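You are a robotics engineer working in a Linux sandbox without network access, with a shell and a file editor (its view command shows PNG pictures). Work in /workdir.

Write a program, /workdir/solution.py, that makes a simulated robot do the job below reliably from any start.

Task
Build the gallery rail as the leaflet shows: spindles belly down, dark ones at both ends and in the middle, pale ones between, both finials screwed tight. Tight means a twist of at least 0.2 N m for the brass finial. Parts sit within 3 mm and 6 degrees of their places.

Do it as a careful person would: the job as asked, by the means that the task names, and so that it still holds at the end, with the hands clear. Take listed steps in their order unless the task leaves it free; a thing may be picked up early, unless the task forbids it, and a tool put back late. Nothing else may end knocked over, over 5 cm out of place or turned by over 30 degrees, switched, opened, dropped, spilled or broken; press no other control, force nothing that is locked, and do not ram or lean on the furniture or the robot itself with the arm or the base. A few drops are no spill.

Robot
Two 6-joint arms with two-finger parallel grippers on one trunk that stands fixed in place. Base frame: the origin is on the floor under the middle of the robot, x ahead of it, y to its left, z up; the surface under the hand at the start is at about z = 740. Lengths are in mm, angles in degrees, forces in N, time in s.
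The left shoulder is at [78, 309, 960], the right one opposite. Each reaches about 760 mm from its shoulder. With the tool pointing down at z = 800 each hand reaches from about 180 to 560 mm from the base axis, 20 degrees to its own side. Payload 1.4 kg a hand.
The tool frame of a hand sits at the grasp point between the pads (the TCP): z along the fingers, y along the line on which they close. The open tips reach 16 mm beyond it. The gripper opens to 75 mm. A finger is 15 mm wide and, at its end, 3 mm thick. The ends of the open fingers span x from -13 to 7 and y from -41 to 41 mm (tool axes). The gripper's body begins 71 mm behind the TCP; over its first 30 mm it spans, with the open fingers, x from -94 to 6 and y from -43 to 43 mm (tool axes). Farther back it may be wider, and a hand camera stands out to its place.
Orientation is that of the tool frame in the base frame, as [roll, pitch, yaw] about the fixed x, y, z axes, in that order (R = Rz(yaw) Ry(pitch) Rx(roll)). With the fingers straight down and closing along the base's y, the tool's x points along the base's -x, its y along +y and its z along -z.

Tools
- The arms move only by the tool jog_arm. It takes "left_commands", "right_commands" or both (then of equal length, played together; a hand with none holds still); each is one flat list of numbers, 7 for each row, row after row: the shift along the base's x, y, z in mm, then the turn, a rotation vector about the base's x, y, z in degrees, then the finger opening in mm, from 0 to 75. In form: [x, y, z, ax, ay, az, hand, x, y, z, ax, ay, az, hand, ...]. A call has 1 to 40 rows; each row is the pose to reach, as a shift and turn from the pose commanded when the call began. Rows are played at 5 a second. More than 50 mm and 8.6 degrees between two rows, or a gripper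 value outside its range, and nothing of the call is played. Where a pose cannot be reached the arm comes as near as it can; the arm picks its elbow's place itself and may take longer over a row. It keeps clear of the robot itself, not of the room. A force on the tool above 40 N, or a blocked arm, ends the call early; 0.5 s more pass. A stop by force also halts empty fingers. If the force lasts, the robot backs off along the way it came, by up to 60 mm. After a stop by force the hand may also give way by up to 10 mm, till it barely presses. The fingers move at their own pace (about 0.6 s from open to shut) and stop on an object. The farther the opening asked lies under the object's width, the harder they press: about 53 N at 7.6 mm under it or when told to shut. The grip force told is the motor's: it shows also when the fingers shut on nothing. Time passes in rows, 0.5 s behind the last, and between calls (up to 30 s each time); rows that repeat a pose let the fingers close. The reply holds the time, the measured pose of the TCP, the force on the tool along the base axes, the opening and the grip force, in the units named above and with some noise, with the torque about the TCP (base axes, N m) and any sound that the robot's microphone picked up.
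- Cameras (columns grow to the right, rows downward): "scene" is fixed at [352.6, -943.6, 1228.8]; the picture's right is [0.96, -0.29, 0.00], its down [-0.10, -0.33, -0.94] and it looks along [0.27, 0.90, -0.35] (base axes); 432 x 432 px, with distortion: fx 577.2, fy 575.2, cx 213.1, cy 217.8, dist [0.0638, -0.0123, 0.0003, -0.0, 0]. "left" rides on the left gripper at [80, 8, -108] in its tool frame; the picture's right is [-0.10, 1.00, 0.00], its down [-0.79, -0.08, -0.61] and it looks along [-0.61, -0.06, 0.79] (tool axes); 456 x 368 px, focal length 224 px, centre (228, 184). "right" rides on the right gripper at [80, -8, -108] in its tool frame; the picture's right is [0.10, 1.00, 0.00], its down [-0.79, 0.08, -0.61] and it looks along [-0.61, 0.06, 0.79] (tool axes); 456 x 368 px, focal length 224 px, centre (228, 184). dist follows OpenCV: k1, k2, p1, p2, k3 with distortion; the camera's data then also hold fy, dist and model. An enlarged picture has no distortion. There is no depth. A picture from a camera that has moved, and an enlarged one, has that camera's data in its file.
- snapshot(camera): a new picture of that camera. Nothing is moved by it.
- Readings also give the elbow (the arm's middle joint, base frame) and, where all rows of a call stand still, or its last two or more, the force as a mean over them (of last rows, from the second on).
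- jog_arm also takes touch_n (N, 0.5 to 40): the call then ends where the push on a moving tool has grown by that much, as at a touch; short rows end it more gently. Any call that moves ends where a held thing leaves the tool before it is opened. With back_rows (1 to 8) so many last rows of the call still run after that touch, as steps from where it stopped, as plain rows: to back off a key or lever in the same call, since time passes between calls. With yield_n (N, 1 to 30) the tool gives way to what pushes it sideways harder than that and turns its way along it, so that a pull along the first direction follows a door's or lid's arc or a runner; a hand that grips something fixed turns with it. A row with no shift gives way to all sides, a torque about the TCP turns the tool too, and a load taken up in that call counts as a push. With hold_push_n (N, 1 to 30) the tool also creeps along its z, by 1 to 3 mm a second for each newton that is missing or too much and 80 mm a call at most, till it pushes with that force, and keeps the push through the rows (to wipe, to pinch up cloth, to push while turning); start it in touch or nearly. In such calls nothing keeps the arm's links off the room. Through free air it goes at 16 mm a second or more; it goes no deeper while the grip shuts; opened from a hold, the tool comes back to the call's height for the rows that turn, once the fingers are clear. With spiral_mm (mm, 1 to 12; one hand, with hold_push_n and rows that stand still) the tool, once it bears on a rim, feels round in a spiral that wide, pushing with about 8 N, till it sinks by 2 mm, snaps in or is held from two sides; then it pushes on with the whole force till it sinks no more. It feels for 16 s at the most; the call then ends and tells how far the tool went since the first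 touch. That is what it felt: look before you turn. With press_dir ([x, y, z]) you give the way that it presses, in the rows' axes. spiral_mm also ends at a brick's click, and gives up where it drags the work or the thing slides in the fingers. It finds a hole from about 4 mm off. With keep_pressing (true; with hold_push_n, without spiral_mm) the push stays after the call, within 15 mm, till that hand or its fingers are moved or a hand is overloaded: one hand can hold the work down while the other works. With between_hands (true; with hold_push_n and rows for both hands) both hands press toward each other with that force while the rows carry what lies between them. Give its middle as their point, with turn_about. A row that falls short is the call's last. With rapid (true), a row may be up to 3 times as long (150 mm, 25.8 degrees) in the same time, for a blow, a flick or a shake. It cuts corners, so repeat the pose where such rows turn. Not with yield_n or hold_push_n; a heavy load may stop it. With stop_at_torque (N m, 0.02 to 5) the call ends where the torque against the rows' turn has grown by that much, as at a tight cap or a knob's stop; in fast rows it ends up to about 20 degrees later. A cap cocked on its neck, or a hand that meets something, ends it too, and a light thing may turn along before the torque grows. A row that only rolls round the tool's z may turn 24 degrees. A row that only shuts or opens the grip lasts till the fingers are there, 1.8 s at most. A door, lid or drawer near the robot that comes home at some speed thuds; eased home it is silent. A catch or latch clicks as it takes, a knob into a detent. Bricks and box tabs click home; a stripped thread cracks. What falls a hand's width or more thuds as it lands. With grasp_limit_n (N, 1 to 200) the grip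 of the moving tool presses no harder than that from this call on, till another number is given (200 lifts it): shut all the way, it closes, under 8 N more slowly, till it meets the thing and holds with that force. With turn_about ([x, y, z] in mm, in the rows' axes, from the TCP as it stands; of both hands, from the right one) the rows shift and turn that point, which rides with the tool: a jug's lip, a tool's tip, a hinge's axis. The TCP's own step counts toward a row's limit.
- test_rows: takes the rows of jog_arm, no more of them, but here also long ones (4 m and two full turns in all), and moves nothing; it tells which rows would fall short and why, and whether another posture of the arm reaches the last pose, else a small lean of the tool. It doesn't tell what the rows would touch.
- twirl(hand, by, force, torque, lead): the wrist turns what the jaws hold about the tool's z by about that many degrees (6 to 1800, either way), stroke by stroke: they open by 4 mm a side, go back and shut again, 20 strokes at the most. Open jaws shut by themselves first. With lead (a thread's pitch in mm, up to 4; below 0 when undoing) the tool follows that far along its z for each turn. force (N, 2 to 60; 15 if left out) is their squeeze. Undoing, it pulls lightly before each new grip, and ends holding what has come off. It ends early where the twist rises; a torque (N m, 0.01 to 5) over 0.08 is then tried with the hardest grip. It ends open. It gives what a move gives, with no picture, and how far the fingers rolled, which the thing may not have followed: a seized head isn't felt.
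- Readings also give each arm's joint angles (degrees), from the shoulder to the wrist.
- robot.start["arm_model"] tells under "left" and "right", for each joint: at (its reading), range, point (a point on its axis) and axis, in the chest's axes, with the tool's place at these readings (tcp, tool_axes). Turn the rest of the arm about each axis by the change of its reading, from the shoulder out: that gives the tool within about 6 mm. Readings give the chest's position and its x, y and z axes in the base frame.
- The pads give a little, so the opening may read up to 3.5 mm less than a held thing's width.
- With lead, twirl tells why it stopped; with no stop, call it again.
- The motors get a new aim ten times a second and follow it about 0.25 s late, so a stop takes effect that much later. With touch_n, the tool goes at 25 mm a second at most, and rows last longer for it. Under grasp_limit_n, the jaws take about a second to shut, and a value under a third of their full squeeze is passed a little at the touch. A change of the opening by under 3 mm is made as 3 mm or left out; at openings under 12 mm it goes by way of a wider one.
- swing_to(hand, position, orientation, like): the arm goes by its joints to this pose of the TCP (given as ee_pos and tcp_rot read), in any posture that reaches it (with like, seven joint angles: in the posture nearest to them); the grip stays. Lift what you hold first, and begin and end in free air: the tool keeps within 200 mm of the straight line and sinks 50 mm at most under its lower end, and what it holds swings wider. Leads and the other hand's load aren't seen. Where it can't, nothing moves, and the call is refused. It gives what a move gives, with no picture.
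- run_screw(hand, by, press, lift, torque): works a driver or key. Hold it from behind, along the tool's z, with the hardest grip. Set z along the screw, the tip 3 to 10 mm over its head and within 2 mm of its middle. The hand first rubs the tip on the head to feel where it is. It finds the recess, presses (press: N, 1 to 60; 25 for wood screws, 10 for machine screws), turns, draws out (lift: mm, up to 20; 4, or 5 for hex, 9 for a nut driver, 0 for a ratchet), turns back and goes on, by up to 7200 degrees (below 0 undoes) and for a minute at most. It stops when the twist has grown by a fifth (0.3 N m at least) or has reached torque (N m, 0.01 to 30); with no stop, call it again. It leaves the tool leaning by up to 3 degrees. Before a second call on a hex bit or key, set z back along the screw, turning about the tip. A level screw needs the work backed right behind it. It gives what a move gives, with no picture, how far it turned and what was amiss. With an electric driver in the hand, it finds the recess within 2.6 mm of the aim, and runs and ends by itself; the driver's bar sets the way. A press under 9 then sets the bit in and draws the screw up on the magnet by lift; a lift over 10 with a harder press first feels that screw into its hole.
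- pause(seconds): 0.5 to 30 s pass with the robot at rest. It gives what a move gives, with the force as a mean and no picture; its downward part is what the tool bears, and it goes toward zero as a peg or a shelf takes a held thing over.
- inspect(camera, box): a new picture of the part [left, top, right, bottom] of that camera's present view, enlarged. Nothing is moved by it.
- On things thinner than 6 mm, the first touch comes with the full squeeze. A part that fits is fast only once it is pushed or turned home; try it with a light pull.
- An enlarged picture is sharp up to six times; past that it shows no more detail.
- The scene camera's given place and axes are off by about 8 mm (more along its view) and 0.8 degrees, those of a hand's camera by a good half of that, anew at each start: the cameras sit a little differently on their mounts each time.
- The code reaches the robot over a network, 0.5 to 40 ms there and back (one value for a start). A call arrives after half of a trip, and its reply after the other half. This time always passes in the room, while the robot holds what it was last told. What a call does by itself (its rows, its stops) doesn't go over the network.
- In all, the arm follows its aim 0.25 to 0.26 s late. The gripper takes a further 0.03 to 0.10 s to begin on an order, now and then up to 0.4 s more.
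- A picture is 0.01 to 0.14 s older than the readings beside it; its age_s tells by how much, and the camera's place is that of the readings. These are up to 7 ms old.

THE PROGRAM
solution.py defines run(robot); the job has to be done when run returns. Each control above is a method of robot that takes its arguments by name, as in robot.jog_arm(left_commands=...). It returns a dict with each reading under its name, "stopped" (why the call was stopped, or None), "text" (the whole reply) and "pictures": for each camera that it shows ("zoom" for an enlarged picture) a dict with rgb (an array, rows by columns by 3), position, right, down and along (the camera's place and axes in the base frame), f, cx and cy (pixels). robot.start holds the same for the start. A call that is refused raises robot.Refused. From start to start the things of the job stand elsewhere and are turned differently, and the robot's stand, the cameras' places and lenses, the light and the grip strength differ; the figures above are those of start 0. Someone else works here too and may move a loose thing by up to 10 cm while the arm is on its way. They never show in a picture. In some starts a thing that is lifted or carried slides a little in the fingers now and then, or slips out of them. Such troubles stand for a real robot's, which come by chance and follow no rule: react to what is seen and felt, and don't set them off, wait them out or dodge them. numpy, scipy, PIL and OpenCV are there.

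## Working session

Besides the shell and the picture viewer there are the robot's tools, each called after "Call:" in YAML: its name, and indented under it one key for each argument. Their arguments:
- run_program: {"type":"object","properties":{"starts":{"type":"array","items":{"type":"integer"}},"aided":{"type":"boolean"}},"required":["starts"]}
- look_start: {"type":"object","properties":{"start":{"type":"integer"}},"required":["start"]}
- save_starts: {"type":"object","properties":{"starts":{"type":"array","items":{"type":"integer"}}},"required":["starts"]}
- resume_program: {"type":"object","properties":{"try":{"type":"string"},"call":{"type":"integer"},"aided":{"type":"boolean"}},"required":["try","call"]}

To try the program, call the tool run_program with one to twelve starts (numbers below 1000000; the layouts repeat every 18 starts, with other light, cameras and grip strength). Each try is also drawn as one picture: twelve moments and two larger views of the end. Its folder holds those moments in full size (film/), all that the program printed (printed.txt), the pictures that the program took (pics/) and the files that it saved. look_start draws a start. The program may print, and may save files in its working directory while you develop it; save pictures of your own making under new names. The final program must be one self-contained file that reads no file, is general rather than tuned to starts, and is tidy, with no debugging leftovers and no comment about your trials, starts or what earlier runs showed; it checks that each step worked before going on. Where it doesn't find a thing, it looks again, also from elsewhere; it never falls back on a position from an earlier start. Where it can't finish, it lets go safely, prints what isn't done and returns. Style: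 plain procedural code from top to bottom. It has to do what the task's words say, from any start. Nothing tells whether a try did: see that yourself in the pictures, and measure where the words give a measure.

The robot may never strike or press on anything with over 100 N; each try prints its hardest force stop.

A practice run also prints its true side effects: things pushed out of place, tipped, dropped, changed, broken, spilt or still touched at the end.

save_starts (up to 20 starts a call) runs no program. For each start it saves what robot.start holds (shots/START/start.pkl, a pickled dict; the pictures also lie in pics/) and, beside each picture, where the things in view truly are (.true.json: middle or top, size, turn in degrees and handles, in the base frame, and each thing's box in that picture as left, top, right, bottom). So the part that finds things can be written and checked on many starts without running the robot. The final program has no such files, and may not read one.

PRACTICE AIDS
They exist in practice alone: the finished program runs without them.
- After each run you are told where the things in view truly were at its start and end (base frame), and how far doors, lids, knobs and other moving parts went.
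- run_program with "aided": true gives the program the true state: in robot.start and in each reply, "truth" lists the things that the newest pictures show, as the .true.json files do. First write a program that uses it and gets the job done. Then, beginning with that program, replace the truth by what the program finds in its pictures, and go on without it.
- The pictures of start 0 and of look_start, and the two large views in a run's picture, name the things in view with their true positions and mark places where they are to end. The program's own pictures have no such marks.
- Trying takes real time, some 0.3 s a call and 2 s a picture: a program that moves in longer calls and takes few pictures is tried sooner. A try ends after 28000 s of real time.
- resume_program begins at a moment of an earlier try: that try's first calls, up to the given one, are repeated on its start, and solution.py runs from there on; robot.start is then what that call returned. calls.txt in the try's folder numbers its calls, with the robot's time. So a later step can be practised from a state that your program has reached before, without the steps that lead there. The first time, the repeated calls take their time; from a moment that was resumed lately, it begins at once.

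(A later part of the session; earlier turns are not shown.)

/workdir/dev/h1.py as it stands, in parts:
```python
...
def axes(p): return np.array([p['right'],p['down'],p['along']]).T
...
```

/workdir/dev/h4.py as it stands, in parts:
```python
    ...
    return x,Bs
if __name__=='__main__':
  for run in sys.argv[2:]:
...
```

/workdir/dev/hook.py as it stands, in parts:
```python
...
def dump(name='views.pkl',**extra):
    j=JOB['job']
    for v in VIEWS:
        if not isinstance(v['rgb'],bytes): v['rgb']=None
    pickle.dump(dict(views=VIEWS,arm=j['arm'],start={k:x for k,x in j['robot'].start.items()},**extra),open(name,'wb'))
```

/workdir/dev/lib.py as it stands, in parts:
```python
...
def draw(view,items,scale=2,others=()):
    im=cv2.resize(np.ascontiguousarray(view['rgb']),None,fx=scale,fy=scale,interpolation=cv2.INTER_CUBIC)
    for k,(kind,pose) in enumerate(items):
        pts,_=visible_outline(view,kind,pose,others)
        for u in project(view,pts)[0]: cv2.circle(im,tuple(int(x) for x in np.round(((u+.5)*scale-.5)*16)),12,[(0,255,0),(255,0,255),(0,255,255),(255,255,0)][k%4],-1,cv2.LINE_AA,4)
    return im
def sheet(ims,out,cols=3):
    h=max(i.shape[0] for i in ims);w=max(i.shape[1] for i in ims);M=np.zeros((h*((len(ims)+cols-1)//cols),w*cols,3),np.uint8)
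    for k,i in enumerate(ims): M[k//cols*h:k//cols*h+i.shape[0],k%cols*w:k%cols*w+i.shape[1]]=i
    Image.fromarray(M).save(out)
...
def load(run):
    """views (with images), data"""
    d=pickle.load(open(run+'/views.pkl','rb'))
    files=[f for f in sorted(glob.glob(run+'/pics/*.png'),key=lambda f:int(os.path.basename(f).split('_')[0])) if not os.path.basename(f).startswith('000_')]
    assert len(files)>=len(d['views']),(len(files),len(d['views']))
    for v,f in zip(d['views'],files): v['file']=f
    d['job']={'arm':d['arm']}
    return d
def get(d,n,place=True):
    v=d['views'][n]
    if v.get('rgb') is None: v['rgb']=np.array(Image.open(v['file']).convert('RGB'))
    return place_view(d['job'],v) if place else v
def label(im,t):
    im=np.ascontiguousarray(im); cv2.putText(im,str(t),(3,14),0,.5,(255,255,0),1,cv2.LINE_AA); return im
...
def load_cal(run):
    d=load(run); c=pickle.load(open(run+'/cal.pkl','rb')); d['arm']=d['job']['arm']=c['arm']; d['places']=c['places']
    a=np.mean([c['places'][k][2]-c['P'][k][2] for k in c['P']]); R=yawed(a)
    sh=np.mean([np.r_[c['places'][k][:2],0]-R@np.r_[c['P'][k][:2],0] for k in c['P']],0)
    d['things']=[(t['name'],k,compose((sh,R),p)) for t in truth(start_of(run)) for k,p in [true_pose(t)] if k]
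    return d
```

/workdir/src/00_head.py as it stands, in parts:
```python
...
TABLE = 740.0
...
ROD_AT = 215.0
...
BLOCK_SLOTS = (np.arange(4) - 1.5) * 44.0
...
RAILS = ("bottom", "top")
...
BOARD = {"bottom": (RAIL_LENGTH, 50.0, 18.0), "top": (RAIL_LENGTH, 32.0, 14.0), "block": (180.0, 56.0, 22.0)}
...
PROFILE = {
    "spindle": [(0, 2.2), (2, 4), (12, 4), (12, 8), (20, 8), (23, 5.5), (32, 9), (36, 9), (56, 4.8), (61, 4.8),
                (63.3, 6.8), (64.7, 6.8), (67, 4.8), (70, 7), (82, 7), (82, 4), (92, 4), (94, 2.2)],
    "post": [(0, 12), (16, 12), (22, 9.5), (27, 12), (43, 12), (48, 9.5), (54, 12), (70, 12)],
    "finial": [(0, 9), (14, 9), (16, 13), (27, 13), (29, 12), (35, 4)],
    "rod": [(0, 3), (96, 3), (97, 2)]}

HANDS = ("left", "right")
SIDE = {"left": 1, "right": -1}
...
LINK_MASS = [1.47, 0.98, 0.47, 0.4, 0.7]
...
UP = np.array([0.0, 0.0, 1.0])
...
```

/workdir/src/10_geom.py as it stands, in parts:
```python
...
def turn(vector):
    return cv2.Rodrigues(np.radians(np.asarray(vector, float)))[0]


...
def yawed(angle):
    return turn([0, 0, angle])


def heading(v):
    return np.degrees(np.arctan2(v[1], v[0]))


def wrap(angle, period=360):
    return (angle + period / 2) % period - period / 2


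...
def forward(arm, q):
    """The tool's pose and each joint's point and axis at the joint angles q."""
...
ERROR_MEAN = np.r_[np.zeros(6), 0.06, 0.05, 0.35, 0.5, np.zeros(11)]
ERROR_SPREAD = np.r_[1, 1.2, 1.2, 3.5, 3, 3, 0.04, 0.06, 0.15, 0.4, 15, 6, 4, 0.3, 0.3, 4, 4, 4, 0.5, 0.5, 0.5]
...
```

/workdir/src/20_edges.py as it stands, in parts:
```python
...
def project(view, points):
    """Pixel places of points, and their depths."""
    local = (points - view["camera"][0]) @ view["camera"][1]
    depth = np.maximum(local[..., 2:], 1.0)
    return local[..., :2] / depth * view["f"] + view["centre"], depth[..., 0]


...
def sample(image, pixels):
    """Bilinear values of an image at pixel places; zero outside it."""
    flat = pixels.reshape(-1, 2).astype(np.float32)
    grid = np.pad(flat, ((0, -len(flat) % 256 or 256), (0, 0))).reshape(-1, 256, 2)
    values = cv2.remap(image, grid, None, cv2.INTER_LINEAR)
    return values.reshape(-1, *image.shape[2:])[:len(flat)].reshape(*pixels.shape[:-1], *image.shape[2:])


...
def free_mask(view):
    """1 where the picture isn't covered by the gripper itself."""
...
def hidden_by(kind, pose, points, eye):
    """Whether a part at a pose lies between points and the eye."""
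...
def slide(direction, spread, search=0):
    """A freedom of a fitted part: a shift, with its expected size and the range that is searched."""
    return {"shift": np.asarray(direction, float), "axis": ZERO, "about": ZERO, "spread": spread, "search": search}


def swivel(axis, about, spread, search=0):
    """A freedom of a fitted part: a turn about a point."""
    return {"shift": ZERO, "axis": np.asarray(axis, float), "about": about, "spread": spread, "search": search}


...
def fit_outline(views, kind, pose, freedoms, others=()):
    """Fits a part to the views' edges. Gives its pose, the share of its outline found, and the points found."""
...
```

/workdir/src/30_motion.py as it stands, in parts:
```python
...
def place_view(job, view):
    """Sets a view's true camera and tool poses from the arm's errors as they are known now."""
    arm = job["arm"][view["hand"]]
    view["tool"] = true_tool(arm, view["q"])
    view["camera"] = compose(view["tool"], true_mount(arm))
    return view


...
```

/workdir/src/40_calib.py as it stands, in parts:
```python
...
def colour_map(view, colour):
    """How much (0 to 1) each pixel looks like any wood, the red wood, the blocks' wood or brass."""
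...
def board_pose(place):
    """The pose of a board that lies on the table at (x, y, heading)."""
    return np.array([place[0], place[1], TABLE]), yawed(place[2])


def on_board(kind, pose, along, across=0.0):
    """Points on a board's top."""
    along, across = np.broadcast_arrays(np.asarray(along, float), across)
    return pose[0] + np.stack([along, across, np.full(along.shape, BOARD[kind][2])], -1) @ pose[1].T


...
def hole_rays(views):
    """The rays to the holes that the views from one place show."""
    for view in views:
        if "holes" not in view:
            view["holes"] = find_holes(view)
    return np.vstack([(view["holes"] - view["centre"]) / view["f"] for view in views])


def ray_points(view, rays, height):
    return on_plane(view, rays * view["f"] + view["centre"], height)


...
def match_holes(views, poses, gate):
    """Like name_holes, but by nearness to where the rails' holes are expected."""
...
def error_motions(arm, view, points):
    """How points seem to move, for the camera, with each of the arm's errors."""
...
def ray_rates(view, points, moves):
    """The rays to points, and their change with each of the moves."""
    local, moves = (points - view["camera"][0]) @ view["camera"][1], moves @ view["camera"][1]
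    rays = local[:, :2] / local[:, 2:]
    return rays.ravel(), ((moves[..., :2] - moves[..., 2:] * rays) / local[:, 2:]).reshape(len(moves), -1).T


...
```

```bash
cd /workdir
cat > src/50_find.py <<'EOF'
# ---------------------------------------------------------------- finding the parts

def length_of(kind):
    return PROFILE[kind][-1][0]


def radius_of(kind):
    return max(radius for _, radius in PROFILE[kind])


def along_axis(pose, heights):
    return pose[0] + np.multiply.outer(heights, pose[1][:, 2])


def middle_of(thing):
    kind = thing["kind"]
    return along_axis(thing["pose"], length_of(kind) / 2 if kind in PROFILE else BOARD[kind][2])


def upright(pose):
    return pose[1][2, 2] > 0.9


def standing(point):
    return np.array(point, float), np.eye(3)


def lying(kind, middle, angle):
    """The pose of a turned part that lies on the table with its middle at (x, y) and its top toward a heading."""
    rotation = yawed(angle) @ turn([0, 90, 0])
    return np.array([*middle[:2], TABLE + radius_of(kind)]) - rotation[:, 2] * length_of(kind) / 2, rotation


def rod_pose(job, side):
    return standing(on_board("bottom", job["bottom"]["pose"], side * ROD_AT))


def solids(job, *but):
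    """(kind, pose) of all that stands on the table, save some things."""
    found = [(thing["kind"], thing["pose"]) for thing in job["things"] if not any(thing is other for other in but)]
    return found + [("rod", rod_pose(job, side)) for side in (-1, 1) if not any(job["bottom"] is other for other in but)]


def hull_points(kind, pose, grow=0.0):
    """Points whose convex hull holds a part."""
    if kind in BOARD:
        length, width, height = BOARD[kind]
        points = np.array(list(itertools.product((-1, 1), (-1, 1), (0, 1)))) * [length / 2 + grow, width / 2 + grow, height + grow]
    else:
        angles = np.linspace(0, 2 * np.pi, 10, endpoint=False)
        points = np.array([[(radius_of(kind) + grow) * np.cos(a), (radius_of(kind) + grow) * np.sin(a), h]
                           for a in angles for h in (-grow, length_of(kind) + grow)])
    return pose[0] + points @ pose[1].T


def unclaimed(view, known):
    """1 where the picture shows neither the gripper nor one of the known things."""
    mask = free_mask(view).copy()
    for kind, pose in known:
        pixels, depth = project(view, hull_points(kind, pose, 2.5))
        if depth.max() > 20:
            cv2.fillConvexPoly(mask, cv2.convexHull(np.clip(pixels, -20000, 20000).round().astype(np.int32)), 0)
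    return mask


def colour_plan(views, colour, height, known):
    """A plan of the table at a height: in what share of the views each cell has the colour."""
    cells = np.dstack([*PLAN, np.full(PLAN[0].shape, height)])
    hits, counts = 0, 0.3
    for view in views:
        mask = unclaimed(view, known)
        pixels, depth = project(view, cells)
        both = cv2.remap(np.dstack([colour_map(view, colour) * mask, mask]), pixels.astype(np.float32), None, cv2.INTER_LINEAR)
        weight = (depth > 40) * np.minimum(1, (350 / depth) ** 2)
        hits, counts = hits + both[..., 0] * weight, counts + both[..., 1] * weight
    return (hits / counts).astype(np.float32)


def patch_score(plan, length, width, angle):
    """How well a rectangle of the colour, with little of it round about, fits at each cell of a plan."""
    reach = np.arange(-int(length / 2 / CELL) - 5, int(length / 2 / CELL) + 6) * CELL
    x, y = np.meshgrid(reach, reach, indexing="ij")
    along, across = np.abs(np.tensordot(yawed(-angle)[:2, :2], [x, y], 1))
    outside = np.maximum(along - length / 2, across - width / 2)
    inner, ring = outside < -1, (outside > 6) & (outside < 13)
    return cv2.filter2D(plan, -1, (inner / inner.sum() - 0.7 * ring / ring.sum()).astype(np.float32))


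def peaks(scores, count, apart):
    """The best places in a stack of score plans, as (x, y) and the plan's number."""
    best, found = np.max(scores, axis=0), []
    while len(found) < count and best.max() > 0.2:
        i, j = np.unravel_index(best.argmax(), best.shape)
        found.append((np.array([PLAN[0][i, j], PLAN[1][i, j]]), int(np.argmax([score[i, j] for score in scores]))))
        best[np.hypot(*(PLAN - found[-1][0][:, None, None])) < apart] = 0
    return found


def guess_poses(views, kind, colour, known, count):
    """Poses on the table at which the colours suggest a thing of this kind; each guess is a list of rivals."""
    angles = np.arange(0, 180, 10.0)
    if kind in BOARD:
        length, width, height = BOARD[kind]
        plan = colour_plan(views, colour, TABLE + height, known)
        angles = np.arange(0, 180, 4.0)
        return [[board_pose([*place, angles[i]])]
                for place, i in peaks([patch_score(plan, length, width, a) for a in angles], count, width)]
    length, width = length_of(kind), 1.7 * radius_of(kind)
    plans = [colour_plan(views, colour, TABLE + h, known) for h in (radius_of(kind), 0.45 * length, 0.8 * length)]
    on_end = peaks([np.mean([patch_score(plan, width, width, 0) for plan in plans], axis=0)], count, 25)
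    on_side = peaks([patch_score(plans[0], length, width, a) for a in angles], count, 25)
    guesses = [[standing([*place, TABLE])] for place, _ in on_end]
    for place, i in on_side:
        turns = (0, 180) if length > 2 * width else range(0, 360, 45)
        guesses.append([lying(kind, place, angles[i] + more) for more in turns])
    return guesses


def best_views(views, kind, pose, known, count):
    """The few views that show most of a thing, the nearer the better."""
    points = along_axis(pose, np.linspace(0, length_of(kind), 5)) if kind in PROFILE else on_board(kind, pose, np.linspace(-0.45, 0.45, 7) * BOARD[kind][0])
    merits = []
    for view in views:
        pixels, depth = project(view, points)
        seen = (sample(free_mask(view), pixels) > 0.9) & (depth > 40)
        for other, other_pose in in_the_way([view], points, known) if seen.any() else ():
            seen &= ~hidden_by(other, other_pose, points, view["camera"][0])
        merits.append((seen * view["f"] / depth).mean() * seen.mean())
    return [views[i] for i in np.argsort(merits)[::-1][:count] if merits[i] > 0]


def in_the_way(views, points, known):
    """Those of the known things that may hide some of the points."""
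    paths = np.vstack([(points[:, None] + np.linspace(0, 1, 30)[:, None] * (view["camera"][0] - points)[:, None]).reshape(-1, 3)
                       for view in views])
    return [(kind, pose) for kind, pose in known if distance_to(kind, pose, paths).min() < 20]


def distance_to(kind, pose, points):
    """Roughly how far points lie outside a part."""
    local = (points - pose[0]) @ pose[1]
    if kind in BOARD:
        half = np.array(BOARD[kind]) / 2
        beyond = np.abs(local - half * UP) - half
    else:
        heights, radii = np.array(PROFILE[kind], float).T
        radius = np.interp(local[..., 2], heights + 1e-6 * np.arange(len(heights)), radii)
        beyond = np.stack([np.hypot(local[..., 0], local[..., 1]) - radius, np.abs(local[..., 2] - heights[-1] / 2) - heights[-1] / 2], -1)
    return np.linalg.norm(np.maximum(beyond, 0), axis=-1) + np.minimum(beyond.max(-1), 0)


def core_points(kind, pose):
    """Points inside a turned part's outline, or on a board's top, for telling its colour."""
    if kind in PROFILE:
        return along_axis(pose, np.linspace(0.2, 0.85, 9) * length_of(kind))
    length, width, _ = BOARD[kind]
    return on_board(kind, pose, *(a.ravel() for a in np.meshgrid(np.linspace(-0.47, 0.47, 15) * length, [-0.35 * width, 0.35 * width])))


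def fit_resting(views, kind, colour, pose, known, search, turning=0):
    """Fits a thing that may have slid and turned on what it rests on. Gives its pose and how well (0 to 1) it fits."""
    views = best_views(views, kind, pose, known, 3)
    if not views:
        return pose, 0
    others = in_the_way(views, core_points(kind, pose), known)
    freedoms = [slide(way, 2 + search, search) for way in np.eye(3)[:2]]
    if kind in BOARD or not upright(pose):
        freedoms.append(swivel(UP, core_points(kind, pose).mean(0), 2 + turning, turning))
    pose, share, found = fit_outline(views, kind, pose, freedoms, others)
    points, hits, counts = core_points(kind, pose), 0, 1e-6
    for view in views:
        pixels = project(view, points)[0]
        seen = sample(free_mask(view), pixels) > 0.9
        for other, other_pose in others:
            seen &= ~hidden_by(other, other_pose, points, view["camera"][0])
        hits, counts = hits + sample(colour_map(view, colour), pixels)[seen].sum(), counts + seen.sum()
    return pose, share * min(1, found / 40) * min(1, hits / counts / 0.8) ** 2


def find_things(views, kind, colour, known, count):
    """Up to count things of a kind on the table, apart from the known ones, as (pose, fit), best first."""
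    fits = []
    for rivals in guess_poses(views, kind, colour, known, count + 2):
        turning = 5 if kind in BOARD else 24 if len(rivals) > 2 else 10
        fits.append(max((fit_resting(views, kind, colour, pose, known, 6, turning) for pose in rivals), key=lambda fit: fit[1]))
    found = []
    for pose, fit in sorted(fits, key=lambda fit: -fit[1]):
        core = core_points(kind, pose)
        if fit > GOOD_FIT and all(distance_to(*other, core).min() > 2 for other in known + [(kind, p) for p, _ in found]):
            found.append((pose, fit))
    return found[:count]


EOF
python3 - <<'EOF'
s=open('/workdir/src/00_head.py').read()
s=s.replace('HANDS = ("left", "right")','''COLOUR = {"bottom": "red", "top": "red", "post": "red", "dark": "red", "pale": "tan", "block": "tan", "finial": "brass"}
# The part of the table that is searched, in cells, and the share of an outline that proves a thing.
CELL = 3.0
PLAN = np.array(np.meshgrid(np.arange(170, 880, CELL), np.arange(-640, 640, CELL), indexing="ij"))
GOOD_FIT = 0.45

HANDS = ("left", "right")''')
open('/workdir/src/00_head.py','w').write(s)
EOF
cat > dev/s1.py <<'EOF'
exec(open('dev/lib.py').read())
GOOD_FIT=0.2
for run in sorted(glob.glob('runs/011_*'))[int(sys.argv[1]):int(sys.argv[2])]:
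    d=load_cal(run); V=[get(d,n) for g in d['groups'] for n in g]
    job={'things':[{'kind':k,'pose':board_pose(d['places'][k])} for k in RAILS]}; job['bottom']=job['things'][0]
    out=run[-2:]
    def err(kind,pose):
        m=middle_of({'kind':kind,'pose':pose})
        e,p=min(((np.linalg.norm(middle_of({'kind':k,'pose':p})-m),p) for n,k,p in d['things'] if k==kind),key=lambda x:x[0])
        a=np.degrees(np.arccos(np.clip(p[1][:,2]@pose[1][:,2],-1,1))) if kind in PROFILE else wrap(heading(p[1][:,0])-heading(pose[1][:,0]),180)
        return '%.1f/%.0f'%(e,a)
    for kind in ('block','post','finial'):
        t=time.time()
        F=find_things(V,kind,COLOUR[kind],solids(job),4)
        out+=' | %s %.1fs '%(kind,time.time()-t)+' '.join('%.2f(%s)'%(f,err(kind,p)) for p,f in F)
        job['things']+=[{'kind':kind,'pose':p} for p,f in F[:2]]
        if kind=='block':
            for p,f in F[:2]: job['things']+=[{'kind':'spindle','pose':standing(x-12*UP)} for x in on_board('block',p,BLOCK_SLOTS)]
    print(out,flush=True)
EOF
python3 dev/s1.py 0 5 & python3 dev/s1.py 5 10; wait
```

```text
18 | block 1.1s 0.60(3.6/-2) 0.48(3.9/-1) | post 2.5s 0.73(3.4/0) 0.61(1.8/0) | finial 1.5s 0.50(3.5/6) 0.40(1.6/0)
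26 | block 1.1s 0.59(0.7/0) 0.52(1.5/0) | post 1.9s 0.64(0.3/0) 0.42(1.7/0) | finial 2.5s 0.49(0.9/5) 0.32(3.8/169)
27 | block 1.0s 0.67(0.2/0) 0.53(1.1/0) | post 1.7s 0.73(0.7/0) 0.70(1.1/0) | finial 2.2s 0.57(0.7/0) 0.54(2.4/0)
19 | block 0.9s 0.58(1.6/-0) 0.36(8.3/-1) | post 1.9s 0.84(1.8/0) 0.46(3.5/0) | finial 2.4s 0.49(3.2/3) 0.42(1.5/8)
28 | block 1.1s 0.70(1.0/-1) 0.70(1.3/0) | post 1.6s 0.88(1.8/0) 0.63(0.9/0) | finial 1.7s 0.62(1.9/0) 0.52(0.8/0)
20 | block 1.1s 0.64(2.3/-0) 0.55(0.2/-1) | post 1.7s 0.46(1.5/0) 0.35(1.8/0) | finial 1.7s 0.54(1.7/0) 0.50(2.1/3)
21 | block 1.1s 0.67(1.6/-1) 0.63(1.7/0) | post 1.8s 0.53(0.6/0) 0.45(2.4/0) | finial 1.6s 0.51(1.2/0) 0.48(1.8/0)
29 | block 1.1s 0.68(0.6/-0) 0.67(1.7/0) | post 2.5s 0.68(3.2/0) 0.56(1.7/0) | finial 1.8s 0.54(2.8/1) 0.38(1.3/10)
24 | block 1.0s 0.62(1.4/-0) 0.53(1.1/-0) | post 1.8s 0.65(2.1/0) 0.33(6.9/0) | finial 1.7s 0.53(1.2/0) 0.52(0.7/0)
30 | block 1.0s 0.75(1.7/-0) 0.68(1.4/-1) | post 1.9s 0.83(2.2/0) 0.70(2.6/0) 0.29(16.4/0) | finial 1.9s 0.47(2.5/0) 0.45(3.1/0)
```

```bash
cd /workdir && cat > dev/s2.py <<'EOF'
exec(open('dev/lib.py').read())
GOOD_FIT=0.2
def crop(v,kind,pose,known,size=200):
    im=draw(v,[(kind,pose)],4,in_the_way([v],core_points(kind,pose),known))
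    px=(project(v,hull_points(kind,pose,5))[0]+.5)*4; c=(px.min(0)+px.max(0))/2; s=(px.max(0)-px.min(0)).max()
    M=np.array([[size/s,0,size/2-c[0]*size/s],[0,size/s,size/2-c[1]*size/s]])
    return label(cv2.warpAffine(cv2.GaussianBlur(im,(0,0),max(.1,.4*s/size)),M,(size,size)),v['n'])
ims=[]
for run in ('runs/011_start19','runs/011_start24','runs/011_start26'):
    d=load_cal(run); V=[get(d,n) for g in d['groups'] for n in g]
    job={'things':[{'kind':k,'pose':board_pose(d['places'][k])} for k in RAILS]}; job['bottom']=job['things'][0]
    for kind in ('block','post','finial'):
        K=solids(job); F=find_things(V,kind,COLOUR[kind],K,2)
        for p,f in F: ims+=([crop(v,kind,p,K,300) for v in best_views(V,kind,p,K,3)]+[np.zeros((9,9,3),np.uint8)]*3)[:3]
        job['things']+=[{'kind':kind,'pose':p} for p,f in F[:2]]
        if kind=='block':
            for p,f in F[:2]: job['things']+=[{'kind':'spindle','pose':standing(x-12*UP)} for x in on_board('block',p,BLOCK_SLOTS)]
sheet(ims[:36],'out/c1.png',6)
EOF
python3 dev/s2.py
```

```text
(no output)
```

View /workdir/out/c1.png

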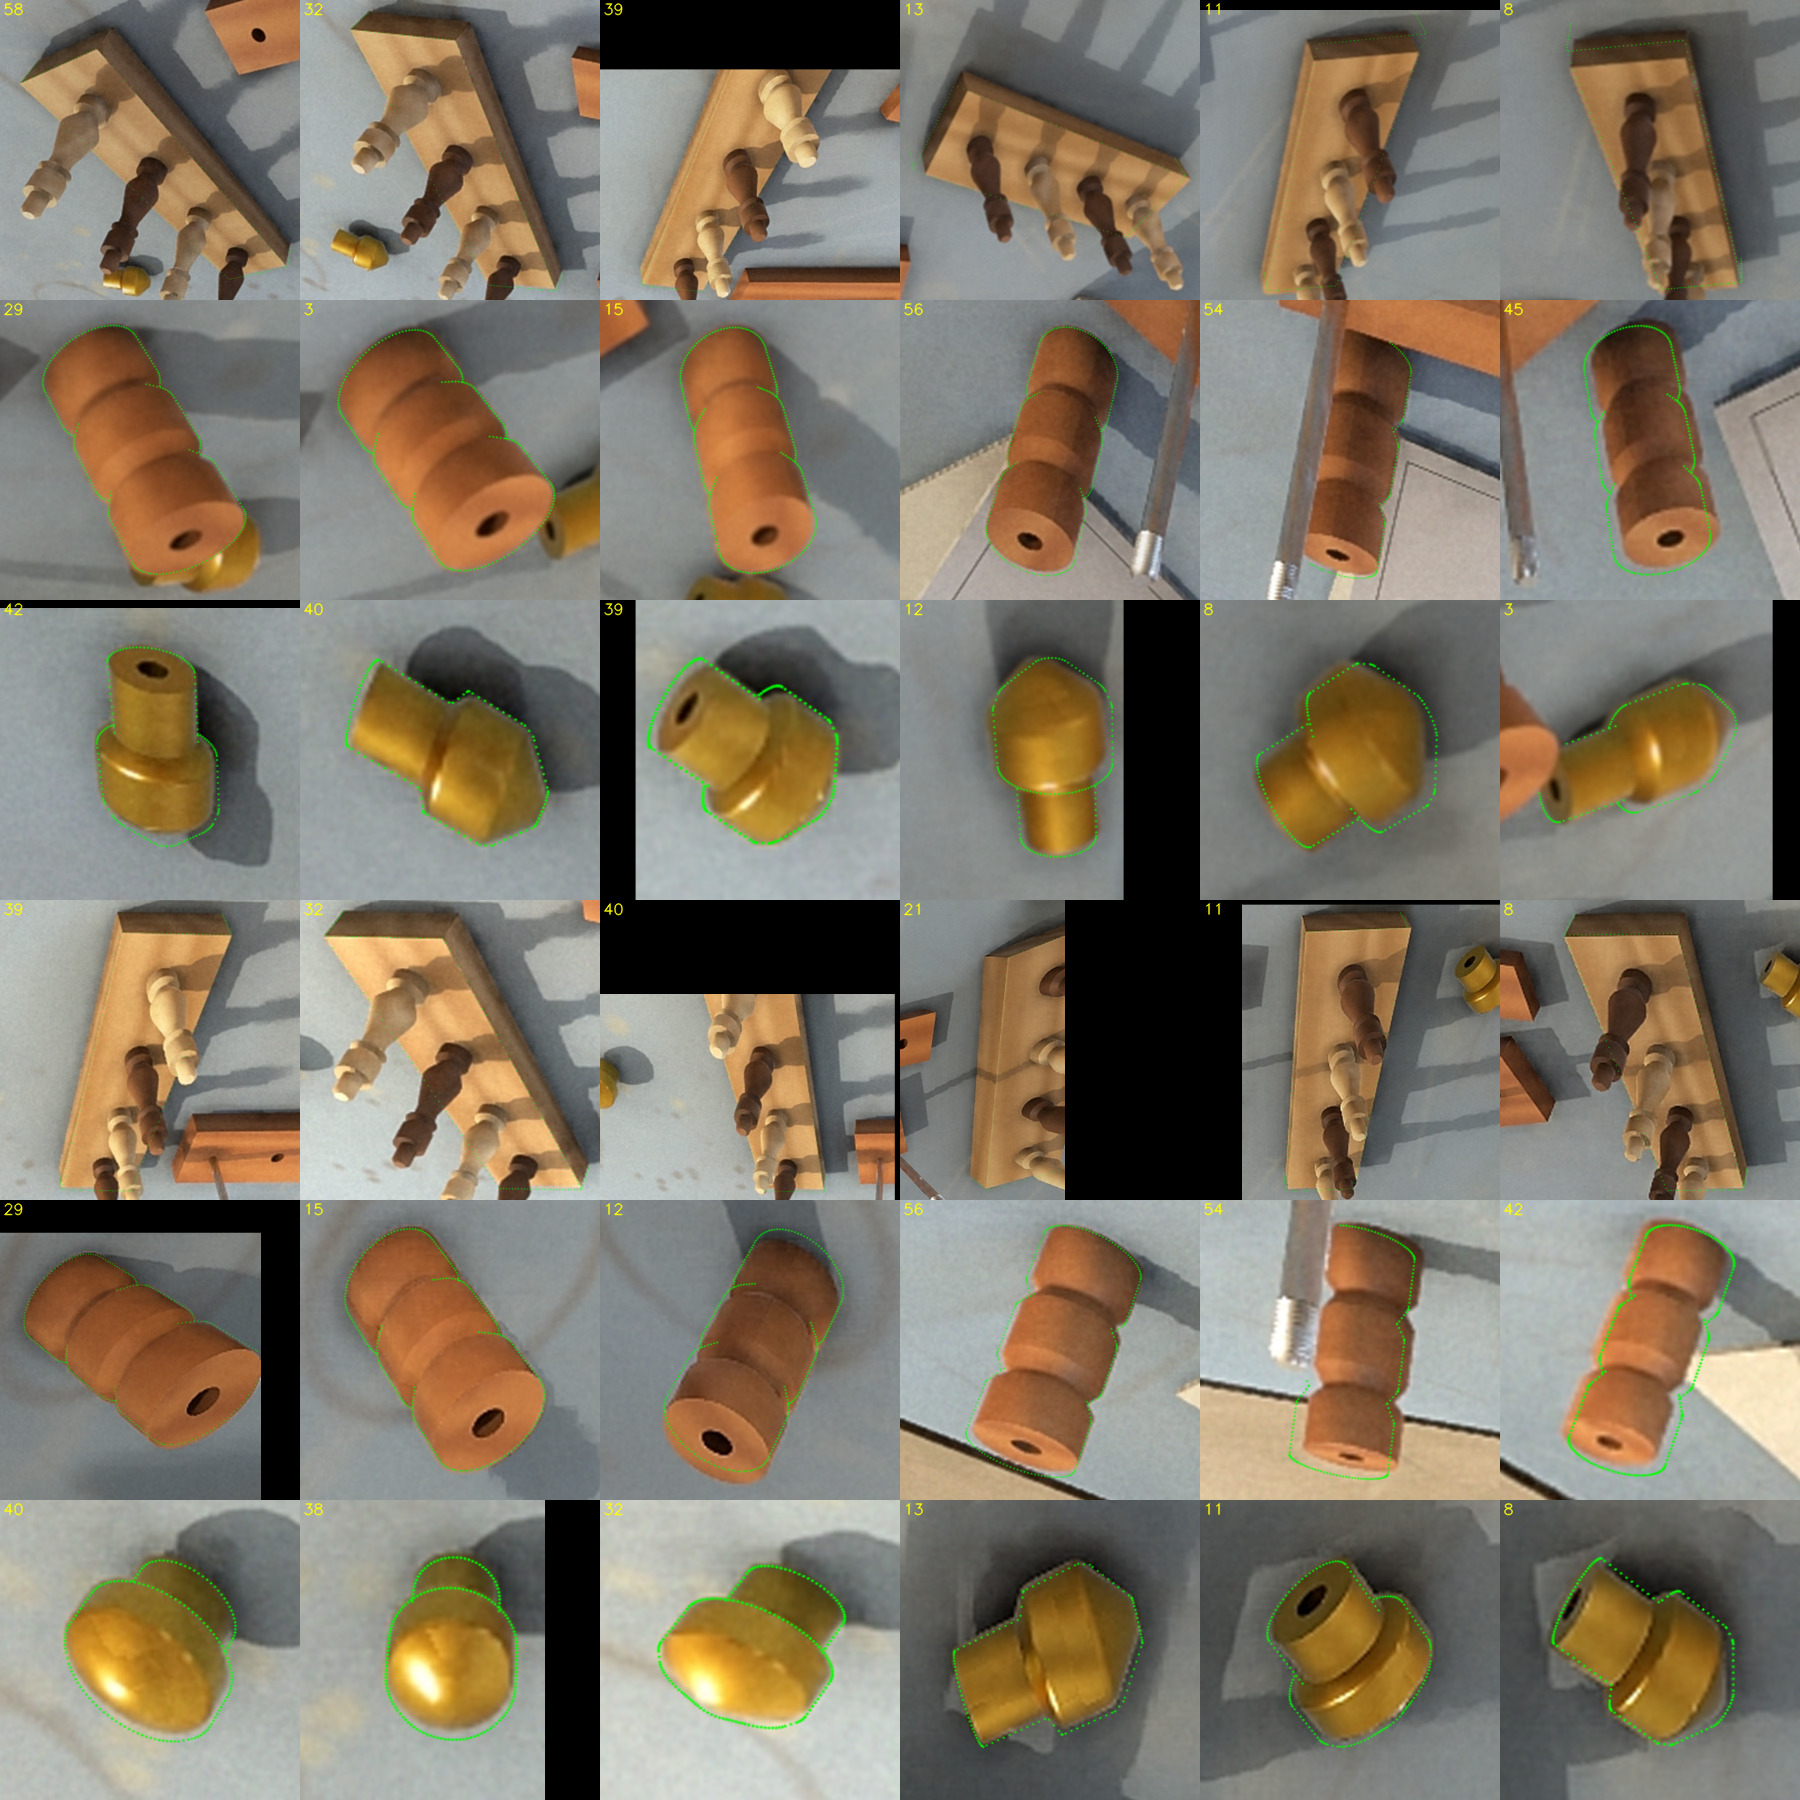

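```bash
cd /workdir && cat > dev/m1.py <<'EOF'
exec(open('dev/lib.py').read())
D=[]
for run in sorted(glob.glob('runs/011_*')):
    d=load_cal(run); poses={k:board_pose(p) for k,p in d['places'].items()}
    S=[];prev={}
    for g in d['groups']:
        V=[get(d,n) for n in g]; nm=match_holes(V,poses,7); h=V[0]['hand']
        dq=V[1]['q']-V[0]['q']
        pq=prev.get(h,d['views'][g[0]-1]['q']); prev[h]=V[0]['q']
        if nm: S.append(dict(hand=h,q=V[0]['q'],dq=dq,dirn=np.sign(V[0]['q']-pq),named=nm,g=d['groups'].index(g)%12))
    tips=[dict(hand=d['views'][n]['hand'],ray=x['finger'][0],where=x['finger'][1]) for n,x in d['tips']]
    D.append(dict(run=run,arm=d['arm'],places=d['places'],S=S,tips=tips))
    print(run,np.abs([s['dq'] for s in S]).max(0))
pickle.dump(D,open('out/m1.pkl','wb'))
a=D[0]['arm']['left']; print(a['points'],a['axes'],a['tool'],a['at'],a['range'])
EOF
python3 dev/m1.py
```

```text
runs/011_start18 [0.02 0.01 0.02 0.02 0.01 0.02]
runs/011_start19 [0.01 0.01 0.03 0.03 0.01 0.01]
runs/011_start20 [0.04 0.03 0.03 0.02 0.01 0.02]
runs/011_start21 [0.02 0.01 0.03 0.02 0.01 0.01]
runs/011_start24 [0.11 0.02 0.03 0.02 0.05 0.04]
runs/011_start26 [0.1  0.02 0.03 0.03 0.01 0.01]
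runs/011_start27 [0.06 0.03 0.04 0.02 0.04 0.05]
runs/011_start28 [0.1  0.02 0.03 0.02 0.02 0.03]
runs/011_start29 [0.03 0.03 0.03 0.02 0.01 0.03]
runs/011_start30 [0.03 0.01 0.03 0.04 0.01 0.02]
[[  60.   300.1  919. ]
 [  78.   308.8  959.9]
 [ 101.3  320.2 1222.6]
 [ 326.8  430.2 1248.5]
 [ 363.   447.9 1174.9]
 [ 327.6  431.3 1139.2]] [[ 0.    0.   -1.  ]
 [-0.44  0.9   0.  ]
 [-0.44  0.9   0.  ]
 [-0.44  0.9   0.  ]
 [ 0.9   0.44  0.01]
 [-0.   -0.02  1.  ]] (array([ 284. ,  433.8, 1008.1]), array([[-1.  , -0.  ,  0.  ],
       [-0.  ,  1.  ,  0.02],
       [-0.  ,  0.02, -1.  ]])) [-26.     5.64  92.23  81.5   90.95 -25.9 ] [[-148.  173.]
 [ -88.  118.]
 [   2.  175.]
 [ -88.   88.]
 [   2.  178.]
 [-118.  118.]]
```

```bash
cd /workdir && cat > dev/m2.py <<'EOF'
exec(open('dev/lib.py').read())
from scipy.optimize import least_squares
D=pickle.load(open('out/m1.pkl','rb'))
def torq(arm,q,cg):
    (p,R),points,axes=forward(arm,q)
    centres=np.array([(points[1]+points[2])/2,(points[2]+points[3])/2,points[3],points[4],points[5]+50*R[:,2]+R@cg])
    W=np.outer(LINK_MASS,-0.00981*UP)
    return np.r_[0,[np.cross(centres[i-1:]-points[i],W[i-1:]).sum(0)@axes[i] for i in range(1,6)]]
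def feats(arm,s,names,cg):
    q=s['q']; t=torq(arm,q,cg); F=[];sp=[];mu=[]
    E=np.eye(6)
    for n in names:
        k,j=n[0],int(n[1])
        if k=='s': F.append(E[j]*t[j]); sp.append([0,.05,.06,.15,.4,1,2][j] if j<4 else [0,0,0,0,.4,1][j]+0.3); mu.append([0,.06,.05,.35,.6,.6][j] if 0 else 0)
        if k=='b': F.append(E[j]*np.tanh(t[j]/0.03)); sp.append(.5); mu.append(0)
        if k=='d': F.append(E[j]*s['dirn'][j]); sp.append(.3); mu.append(0)
        if k=='g': F.append(E[j]*(q[j]-[0,20,85,65,90,0][j])/57); sp.append(1); mu.append(0)
        if k=='S': F.append(E[j]*np.sin(np.radians(2*q[j]))); sp.append(.5); mu.append(0)
        if k=='C': F.append(E[j]*np.cos(np.radians(2*q[j]))); sp.append(.5); mu.append(0)
    return np.array(F).reshape(-1,6),np.array(sp)
def fit(d,names,cg=np.zeros(3)):
    n=len(names); cnt=21+n
    X=np.zeros(2*cnt+6); arms={h:dict(d['arm'][h]) for h in HANDS}
    for i,h in enumerate(HANDS): X[i*cnt:i*cnt+21]=d['arm'][h]['errors']
    X[-6:]=np.r_[d['places']['bottom'],d['places']['top']]
    for s in d['S']: s['F'],sp=feats(arms[s['hand']],s,names,cg)
    spread=np.r_[ERROR_SPREAD,sp,ERROR_SPREAD,sp,[1e3]*6]; mean=np.r_[ERROR_MEAN,np.zeros(n),ERROR_MEAN,np.zeros(n),X[-6:]]
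    for it in range(5):
        N=np.diag(spread**-2.); r=(mean-X)/spread**2; res=[]; cost=(((mean-X)/spread)**2).sum()
        for i,h in enumerate(HANDS): arms[h]['errors']=X[i*cnt:i*cnt+21]
        for s in d['S']+d['tips']:
            i=HANDS.index(s['hand']); arm=arms[s['hand']]; o=i*cnt
            if 'named' in s:
                q=s['q']+X[o+21:o+cnt]@s['F']; v={'q':q,'hand':s['hand']}; place_view({'arm':arms},v)
                items=[(on_board(k,board_pose(X[-6:][3*RAILS.index(k):][:3]),a),ray,k) for k,(ray,a) in s['named'].items()]
            else:
                v=place_view({'arm':arms},{'q':arm['at'],'hand':s['hand']}); items=[(v['tool'][0]+s['where']@v['tool'][1].T,s['ray'],None)]
            offs=[];rates=[]
            for pts,ray,k in items:
                M=np.zeros((len(X),*pts.shape)); M[o:o+21]=error_motions(arm,v,pts)
                if k:
                    M[o+21:o+cnt]=np.tensordot(s['F'],M[o:o+6],1); b=len(X)-6+3*RAILS.index(k)
                    M[b:b+2]=np.eye(3)[:2,None]; M[b+2]=np.radians(np.cross(UP,pts-np.r_[X[b:b+2],0]))
                else: M[o:o+15]=0
                pr,J=ray_rates(v,pts,M); offs.append(ray.ravel()-pr); rates.append(J)
            e=np.concatenate(offs); J=np.vstack(rates); L=J[:,o:o+6]*.02
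            W=np.linalg.inv(np.diag(.0008**2+(e*.3)**2)+L@L.T); N+=J.T@W@J; r+=J.T@W@e
            if 'named' in s: res.append((s['g'],np.sqrt(np.mean(e**2))*224)); cost+=np.log1p((e/.0012)**2).sum()
        X=X+np.linalg.solve(N,r)
    return cost,res,[X[i*cnt+21:(i+1)*cnt] for i in (0,1)]
def test(names,cg=np.zeros(3)):
    R=[fit(d,names,cg) for d in D]; res=np.array([x for r in R for x in r[1]]); P=np.array([p for r in R for p in r[2]])
    print(names,cg,'cost %.0f rms %.3f'%(sum(r[0] for r in R),np.sqrt((res[:,1]**2).mean())),'mean',P.mean(0),'sd',P.std(0),flush=True)
    return res
if __name__=='__main__':
    L=[[]]+[[k+str(j)] for k,js in (('s',(4,5)),('b',(1,2,3,4,5)),('d',range(6)),('g',range(6))) for j in js]
    for names in L[int(sys.argv[1])::2]: test(names)
EOF
python3 dev/m2.py 0 > out/a & python3 dev/m2.py 1 > out/b; wait; cat out/a out/b | sort
```

```text
['b1'] [0. 0. 0.] cost 3825 rms 0.423 mean [-0.02] sd [0.06]
['b2'] [0. 0. 0.] cost 3825 rms 0.423 mean [0.01] sd [0.06]
['b3'] [0. 0. 0.] cost 3825 rms 0.423 mean [0.02] sd [0.05]
['b4'] [0. 0. 0.] cost 3574 rms 0.377 mean [0.13] sd [0.04]
['b5'] [0. 0. 0.] cost 3825 rms 0.423 mean [0.] sd [0.]
['d0'] [0. 0. 0.] cost 2961 rms 0.327 mean [-0.07] sd [0.02]
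['d1'] [0. 0. 0.] cost 3593 rms 0.402 mean [-0.04] sd [0.02]
['d2'] [0. 0. 0.] cost 3584 rms 0.398 mean [0.03] sd [0.02]
['d3'] [0. 0. 0.] cost 3755 rms 0.412 mean [-0.01] sd [0.03]
['d4'] [0. 0. 0.] cost 3755 rms 0.413 mean [-0.05] sd [0.03]
['d5'] [0. 0. 0.] cost 3714 rms 0.410 mean [0.05] sd [0.03]
['g0'] [0. 0. 0.] cost 3803 rms 0.422 mean [-0.] sd [0.06]
['g1'] [0. 0. 0.] cost 3833 rms 0.422 mean [-0.15] sd [0.15]
['g2'] [0. 0. 0.] cost 3737 rms 0.416 mean [0.06] sd [0.09]
['g3'] [0. 0. 0.] cost 3673 rms 0.414 mean [-0.14] sd [0.09]
['g4'] [0. 0. 0.] cost 3812 rms 0.421 mean [-0.17] sd [0.13]
['g5'] [0. 0. 0.] cost 3824 rms 0.422 mean [0.04] sd [0.04]
['s4'] [0. 0. 0.] cost 3811 rms 0.421 mean [0.28] sd [0.18]
['s5'] [0. 0. 0.] cost 3825 rms 0.423 mean [0.] sd [0.]
[] [0. 0. 0.] cost 3825 rms 0.423 mean [] sd []
```

```bash
cd /workdir && cat > dev/m3.py <<'EOF'
exec(open('dev/m2.py').read().split("if __name__")[0])
L=[(['d0','b4'],0),(['d0','d4'],0),(['d0','b4','d5'],0),(['d0','b4','d4'],0)]+[(['d0','b4',x],0) for x in('d1','d2','d3','g2','g3','g4','g5','s4','S2','C2','S3','C3','S4','C4','S5','C5','S0','C0')]
L+=[(['d0','b4',x],c) for x in('b5','s5','b3') for c in (np.array([-30.,0,0]),np.array([-60.,0,0]))]
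for names,cg in L[int(sys.argv[1])::2]: test(names,np.zeros(3)+cg)
EOF
python3 dev/m3.py 0 > out/a & python3 dev/m3.py 1 > out/b; wait; cat out/a out/b | sort
```

```text
['d0', 'b4', 'C0'] [0. 0. 0.] cost 2450 rms 0.283 mean [-0.07  0.12  0.04] sd [0.02 0.05 0.08]
['d0', 'b4', 'C2'] [0. 0. 0.] cost 2498 rms 0.282 mean [-0.07  0.12  0.05] sd [0.02 0.04 0.06]
['d0', 'b4', 'C3'] [0. 0. 0.] cost 2450 rms 0.286 mean [-0.07  0.12  0.05] sd [0.02 0.04 0.05]
['d0', 'b4', 'C4'] [0. 0. 0.] cost 2447 rms 0.280 mean [-0.07  0.12 -0.07] sd [0.02 0.04 0.17]
['d0', 'b4', 'C5'] [0. 0. 0.] cost 2535 rms 0.288 mean [-0.07  0.12  0.01] sd [0.02 0.04 0.02]
['d0', 'b4', 'S0'] [0. 0. 0.] cost 2534 rms 0.288 mean [-0.07  0.12 -0.01] sd [0.02 0.04 0.03]
['d0', 'b4', 'S2'] [0. 0. 0.] cost 2490 rms 0.287 mean [-0.07  0.12 -0.01] sd [0.02 0.04 0.05]
['d0', 'b4', 'S3'] [0. 0. 0.] cost 2526 rms 0.288 mean [-0.07  0.12  0.02] sd [0.02 0.04 0.04]
['d0', 'b4', 'S4'] [0. 0. 0.] cost 2538 rms 0.289 mean [-0.07  0.11  0.03] sd [0.02 0.05 0.09]
['d0', 'b4', 'S5'] [0. 0. 0.] cost 2528 rms 0.287 mean [-0.07  0.12  0.  ] sd [0.02 0.04 0.04]
['d0', 'b4', 'b3'] [-30.   0.   0.] cost 2663 rms 0.299 mean [-0.07  0.07  0.02] sd [0.02 0.05 0.05]
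['d0', 'b4', 'b3'] [-60.   0.   0.] cost 2684 rms 0.300 mean [-0.07  0.07  0.02] sd [0.02 0.04 0.05]
['d0', 'b4', 'b5'] [-30.   0.   0.] cost 2662 rms 0.296 mean [-0.07  0.08  0.12] sd [0.02 0.04 0.29]
['d0', 'b4', 'b5'] [-60.   0.   0.] cost 2681 rms 0.297 mean [-0.07  0.07  0.07] sd [0.02 0.04 0.18]
['d0', 'b4', 'd1'] [0. 0. 0.] cost 2347 rms 0.268 mean [-0.07  0.12 -0.03] sd [0.02 0.04 0.02]
['d0', 'b4', 'd2'] [0. 0. 0.] cost 2352 rms 0.269 mean [-0.07  0.12  0.03] sd [0.02 0.04 0.02]
['d0', 'b4', 'd3'] [0. 0. 0.] cost 2463 rms 0.281 mean [-0.07  0.12 -0.01] sd [0.02 0.04 0.03]
['d0', 'b4', 'd4'] [0. 0. 0.] cost 2479 rms 0.283 mean [-0.07  0.13  0.01] sd [0.02 0.06 0.04]
['d0', 'b4', 'd5'] [0. 0. 0.] cost 2512 rms 0.288 mean [-0.06  0.12  0.01] sd [0.02 0.04 0.03]
['d0', 'b4', 'g2'] [0. 0. 0.] cost 2503 rms 0.286 mean [-0.07  0.12  0.  ] sd [0.02 0.04 0.09]
['d0', 'b4', 'g3'] [0. 0. 0.] cost 2417 rms 0.283 mean [-0.07  0.12 -0.12] sd [0.02 0.04 0.08]
['d0', 'b4', 'g4'] [0. 0. 0.] cost 2535 rms 0.289 mean [-0.07  0.11 -0.07] sd [0.02 0.05 0.17]
['d0', 'b4', 'g5'] [0. 0. 0.] cost 2530 rms 0.287 mean [-0.07  0.12  0.  ] sd [0.02 0.05 0.04]
['d0', 'b4', 's4'] [0. 0. 0.] cost 2541 rms 0.289 mean [-0.07  0.12  0.14] sd [0.02 0.05 0.21]
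['d0', 'b4', 's5'] [-30.   0.   0.] cost 2663 rms 0.299 mean [-0.07  0.07  0.13] sd [0.02 0.05 0.25]
['d0', 'b4', 's5'] [-60.   0.   0.] cost 2685 rms 0.300 mean [-0.07  0.07  0.21] sd [0.02 0.04 0.47]
['d0', 'b4'] [0. 0. 0.] cost 2545 rms 0.290 mean [-0.07  0.12] sd [0.02 0.04]
['d0', 'd4'] [0. 0. 0.] cost 2845 rms 0.315 mean [-0.07 -0.04] sd [0.02 0.03]
```

```bash
cd /workdir && cat > dev/m4.py <<'EOF'
exec(open('dev/lib.py').read())
for run in sorted(glob.glob('runs/011_*')):
    d=load_cal(run)
    for name,k,p in d['things']:
        if k!='post': continue
        L=[]
        for gi,g in enumerate(d['groups']):
            V=[get(d,n) for n in g]; P=ray_points(V[0],hole_rays(V),810.)
            if len(P):
                e=P-p[0]-70*UP; i=np.linalg.norm(e,axis=1).argmin()
                if np.linalg.norm(e[i])<13: L.append((gi,e[i,:2],np.linalg.norm(V[0]['camera'][0]-P[i])))
        if L:
            m=np.median([x[1] for x in L],0)
            print(run[-2:],p[0][:2].round(),m.round(1),' '.join('%d:(%.1f,%.1f)'%(g,*(e-m)) for g,e,r in L))
EOF
python3 dev/m4.py
```

```text
18 [389.  56.] [ 2.2 -1.7] 0:(0.2,0.0) 1:(0.0,0.4) 2:(0.0,-2.1) 7:(-2.3,-3.2) 8:(-1.2,-0.8) 9:(1.5,-2.2) 10:(-1.2,-4.0) 11:(0.2,-0.2) 12:(0.1,0.9) 13:(-0.8,0.0) 20:(-1.9,2.4) 21:(1.1,5.8) 22:(-2.1,6.7)
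18 [ 430. -206.] [ 3.9 -2.2] 0:(-0.1,-0.3) 9:(2.4,-3.9) 12:(0.1,0.0) 13:(-2.0,-0.6) 15:(0.3,3.4) 16:(-0.6,0.9) 17:(-0.6,2.2) 18:(0.1,-0.1) 20:(-0.7,0.6) 23:(0.8,-0.0)
19 [408. 292.] [1.6 0.2] 0:(0.0,-0.4) 1:(-0.7,0.9) 2:(-0.4,0.5) 3:(0.2,-1.1) 5:(-0.4,0.0) 6:(0.4,-0.1) 11:(0.8,0.5)
19 [ 622. -201.] [-4.5 -0.6] 4:(-0.0,8.1) 12:(-1.0,2.8) 15:(-0.3,-0.4) 16:(0.0,-0.0) 17:(1.4,-3.2) 18:(0.7,2.3) 19:(1.1,1.1) 21:(-1.3,0.0) 22:(0.7,-1.7)
20 [619.  84.] [-3.3  1.9] 0:(-0.5,-2.0) 3:(0.1,0.3) 4:(-0.5,0.4) 6:(0.3,-2.6) 7:(1.7,-0.3) 9:(-2.4,2.2) 10:(0.8,2.3) 16:(-0.1,-5.8)
20 [ 733. -359.] [-5.9 -0.4] 16:(-0.5,3.2) 17:(0.5,-3.2)
21 [340. 119.] [1.1 0.5] 0:(1.4,0.8) 2:(2.0,-0.8) 7:(-1.3,-0.8) 12:(0.7,1.4) 13:(-1.2,-2.4) 20:(-0.7,2.5)
21 [ 621. -302.] [-3.1  0.5] 12:(-1.3,2.5) 15:(0.5,-0.8) 16:(-0.2,0.1) 17:(1.1,-3.4) 18:(0.2,2.5) 22:(-0.2,-0.1)
24 [303. 291.] [-0.4  1.8] 1:(-0.7,0.0) 2:(0.0,-2.9) 5:(-0.7,-4.0) 6:(0.1,0.3) 11:(0.5,0.8)
24 [ 764. -257.] [-8.7 -1.2] 16:(0.0,2.4) 17:(0.3,-4.2) 22:(-1.8,0.0)
26 [519. 376.] [ 0.5 -0.5] 0:(-0.7,-0.3) 3:(0.0,-0.6) 4:(0.0,0.5) 5:(-0.2,1.7) 6:(0.9,0.0)
26 [ 662. -266.] [-4.4  0.3] 15:(-0.2,-0.4) 16:(0.0,0.4) 17:(1.1,-4.6) 18:(1.4,3.4) 21:(-3.0,0.7) 22:(-0.0,-2.0)
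27 [538. 353.] [-1.3  0.1] 0:(-0.3,-0.0) 3:(0.7,-0.5) 4:(0.3,0.0) 5:(-0.3,2.3)
27 [ 416. -320.] [ 0.7 -1. ] 12:(0.9,-0.0) 13:(-1.4,0.4) 14:(-0.6,-0.0) 15:(0.1,2.1) 17:(-0.2,0.9) 18:(0.0,0.0) 23:(0.4,-0.5)
28 [640. 472.] [-2.4 -1.6] 0:(-1.3,-2.5) 3:(0.7,0.8) 4:(0.0,0.0)
28 [ 581. -353.] [-0.1  0.8] 12:(-0.8,2.3) 15:(0.3,-0.2) 16:(-0.2,0.2) 17:(0.2,-2.5)
29 [287. 434.] [ 1.6 -0.3] 2:(0.0,0.0)
29 [ 642. -232.] [-3.9 -1. ] 12:(-0.7,2.4) 15:(0.2,-0.3) 16:(0.0,0.0) 17:(0.9,-3.3) 18:(0.5,2.7) 21:(-2.7,1.4) 22:(-0.3,-0.5)
30 [675. 494.] [-1.  -2.4] 3:(0.5,0.8) 4:(-0.5,-0.8)
30 [ 578. -267.] [-3.5  0. ] 12:(-0.6,1.7) 15:(-0.2,-1.1) 16:(0.3,-0.0) 17:(0.6,-3.1) 18:(0.2,1.1) 20:(-0.2,2.7) 21:(-2.0,0.0) 22:(0.4,-1.4)
```

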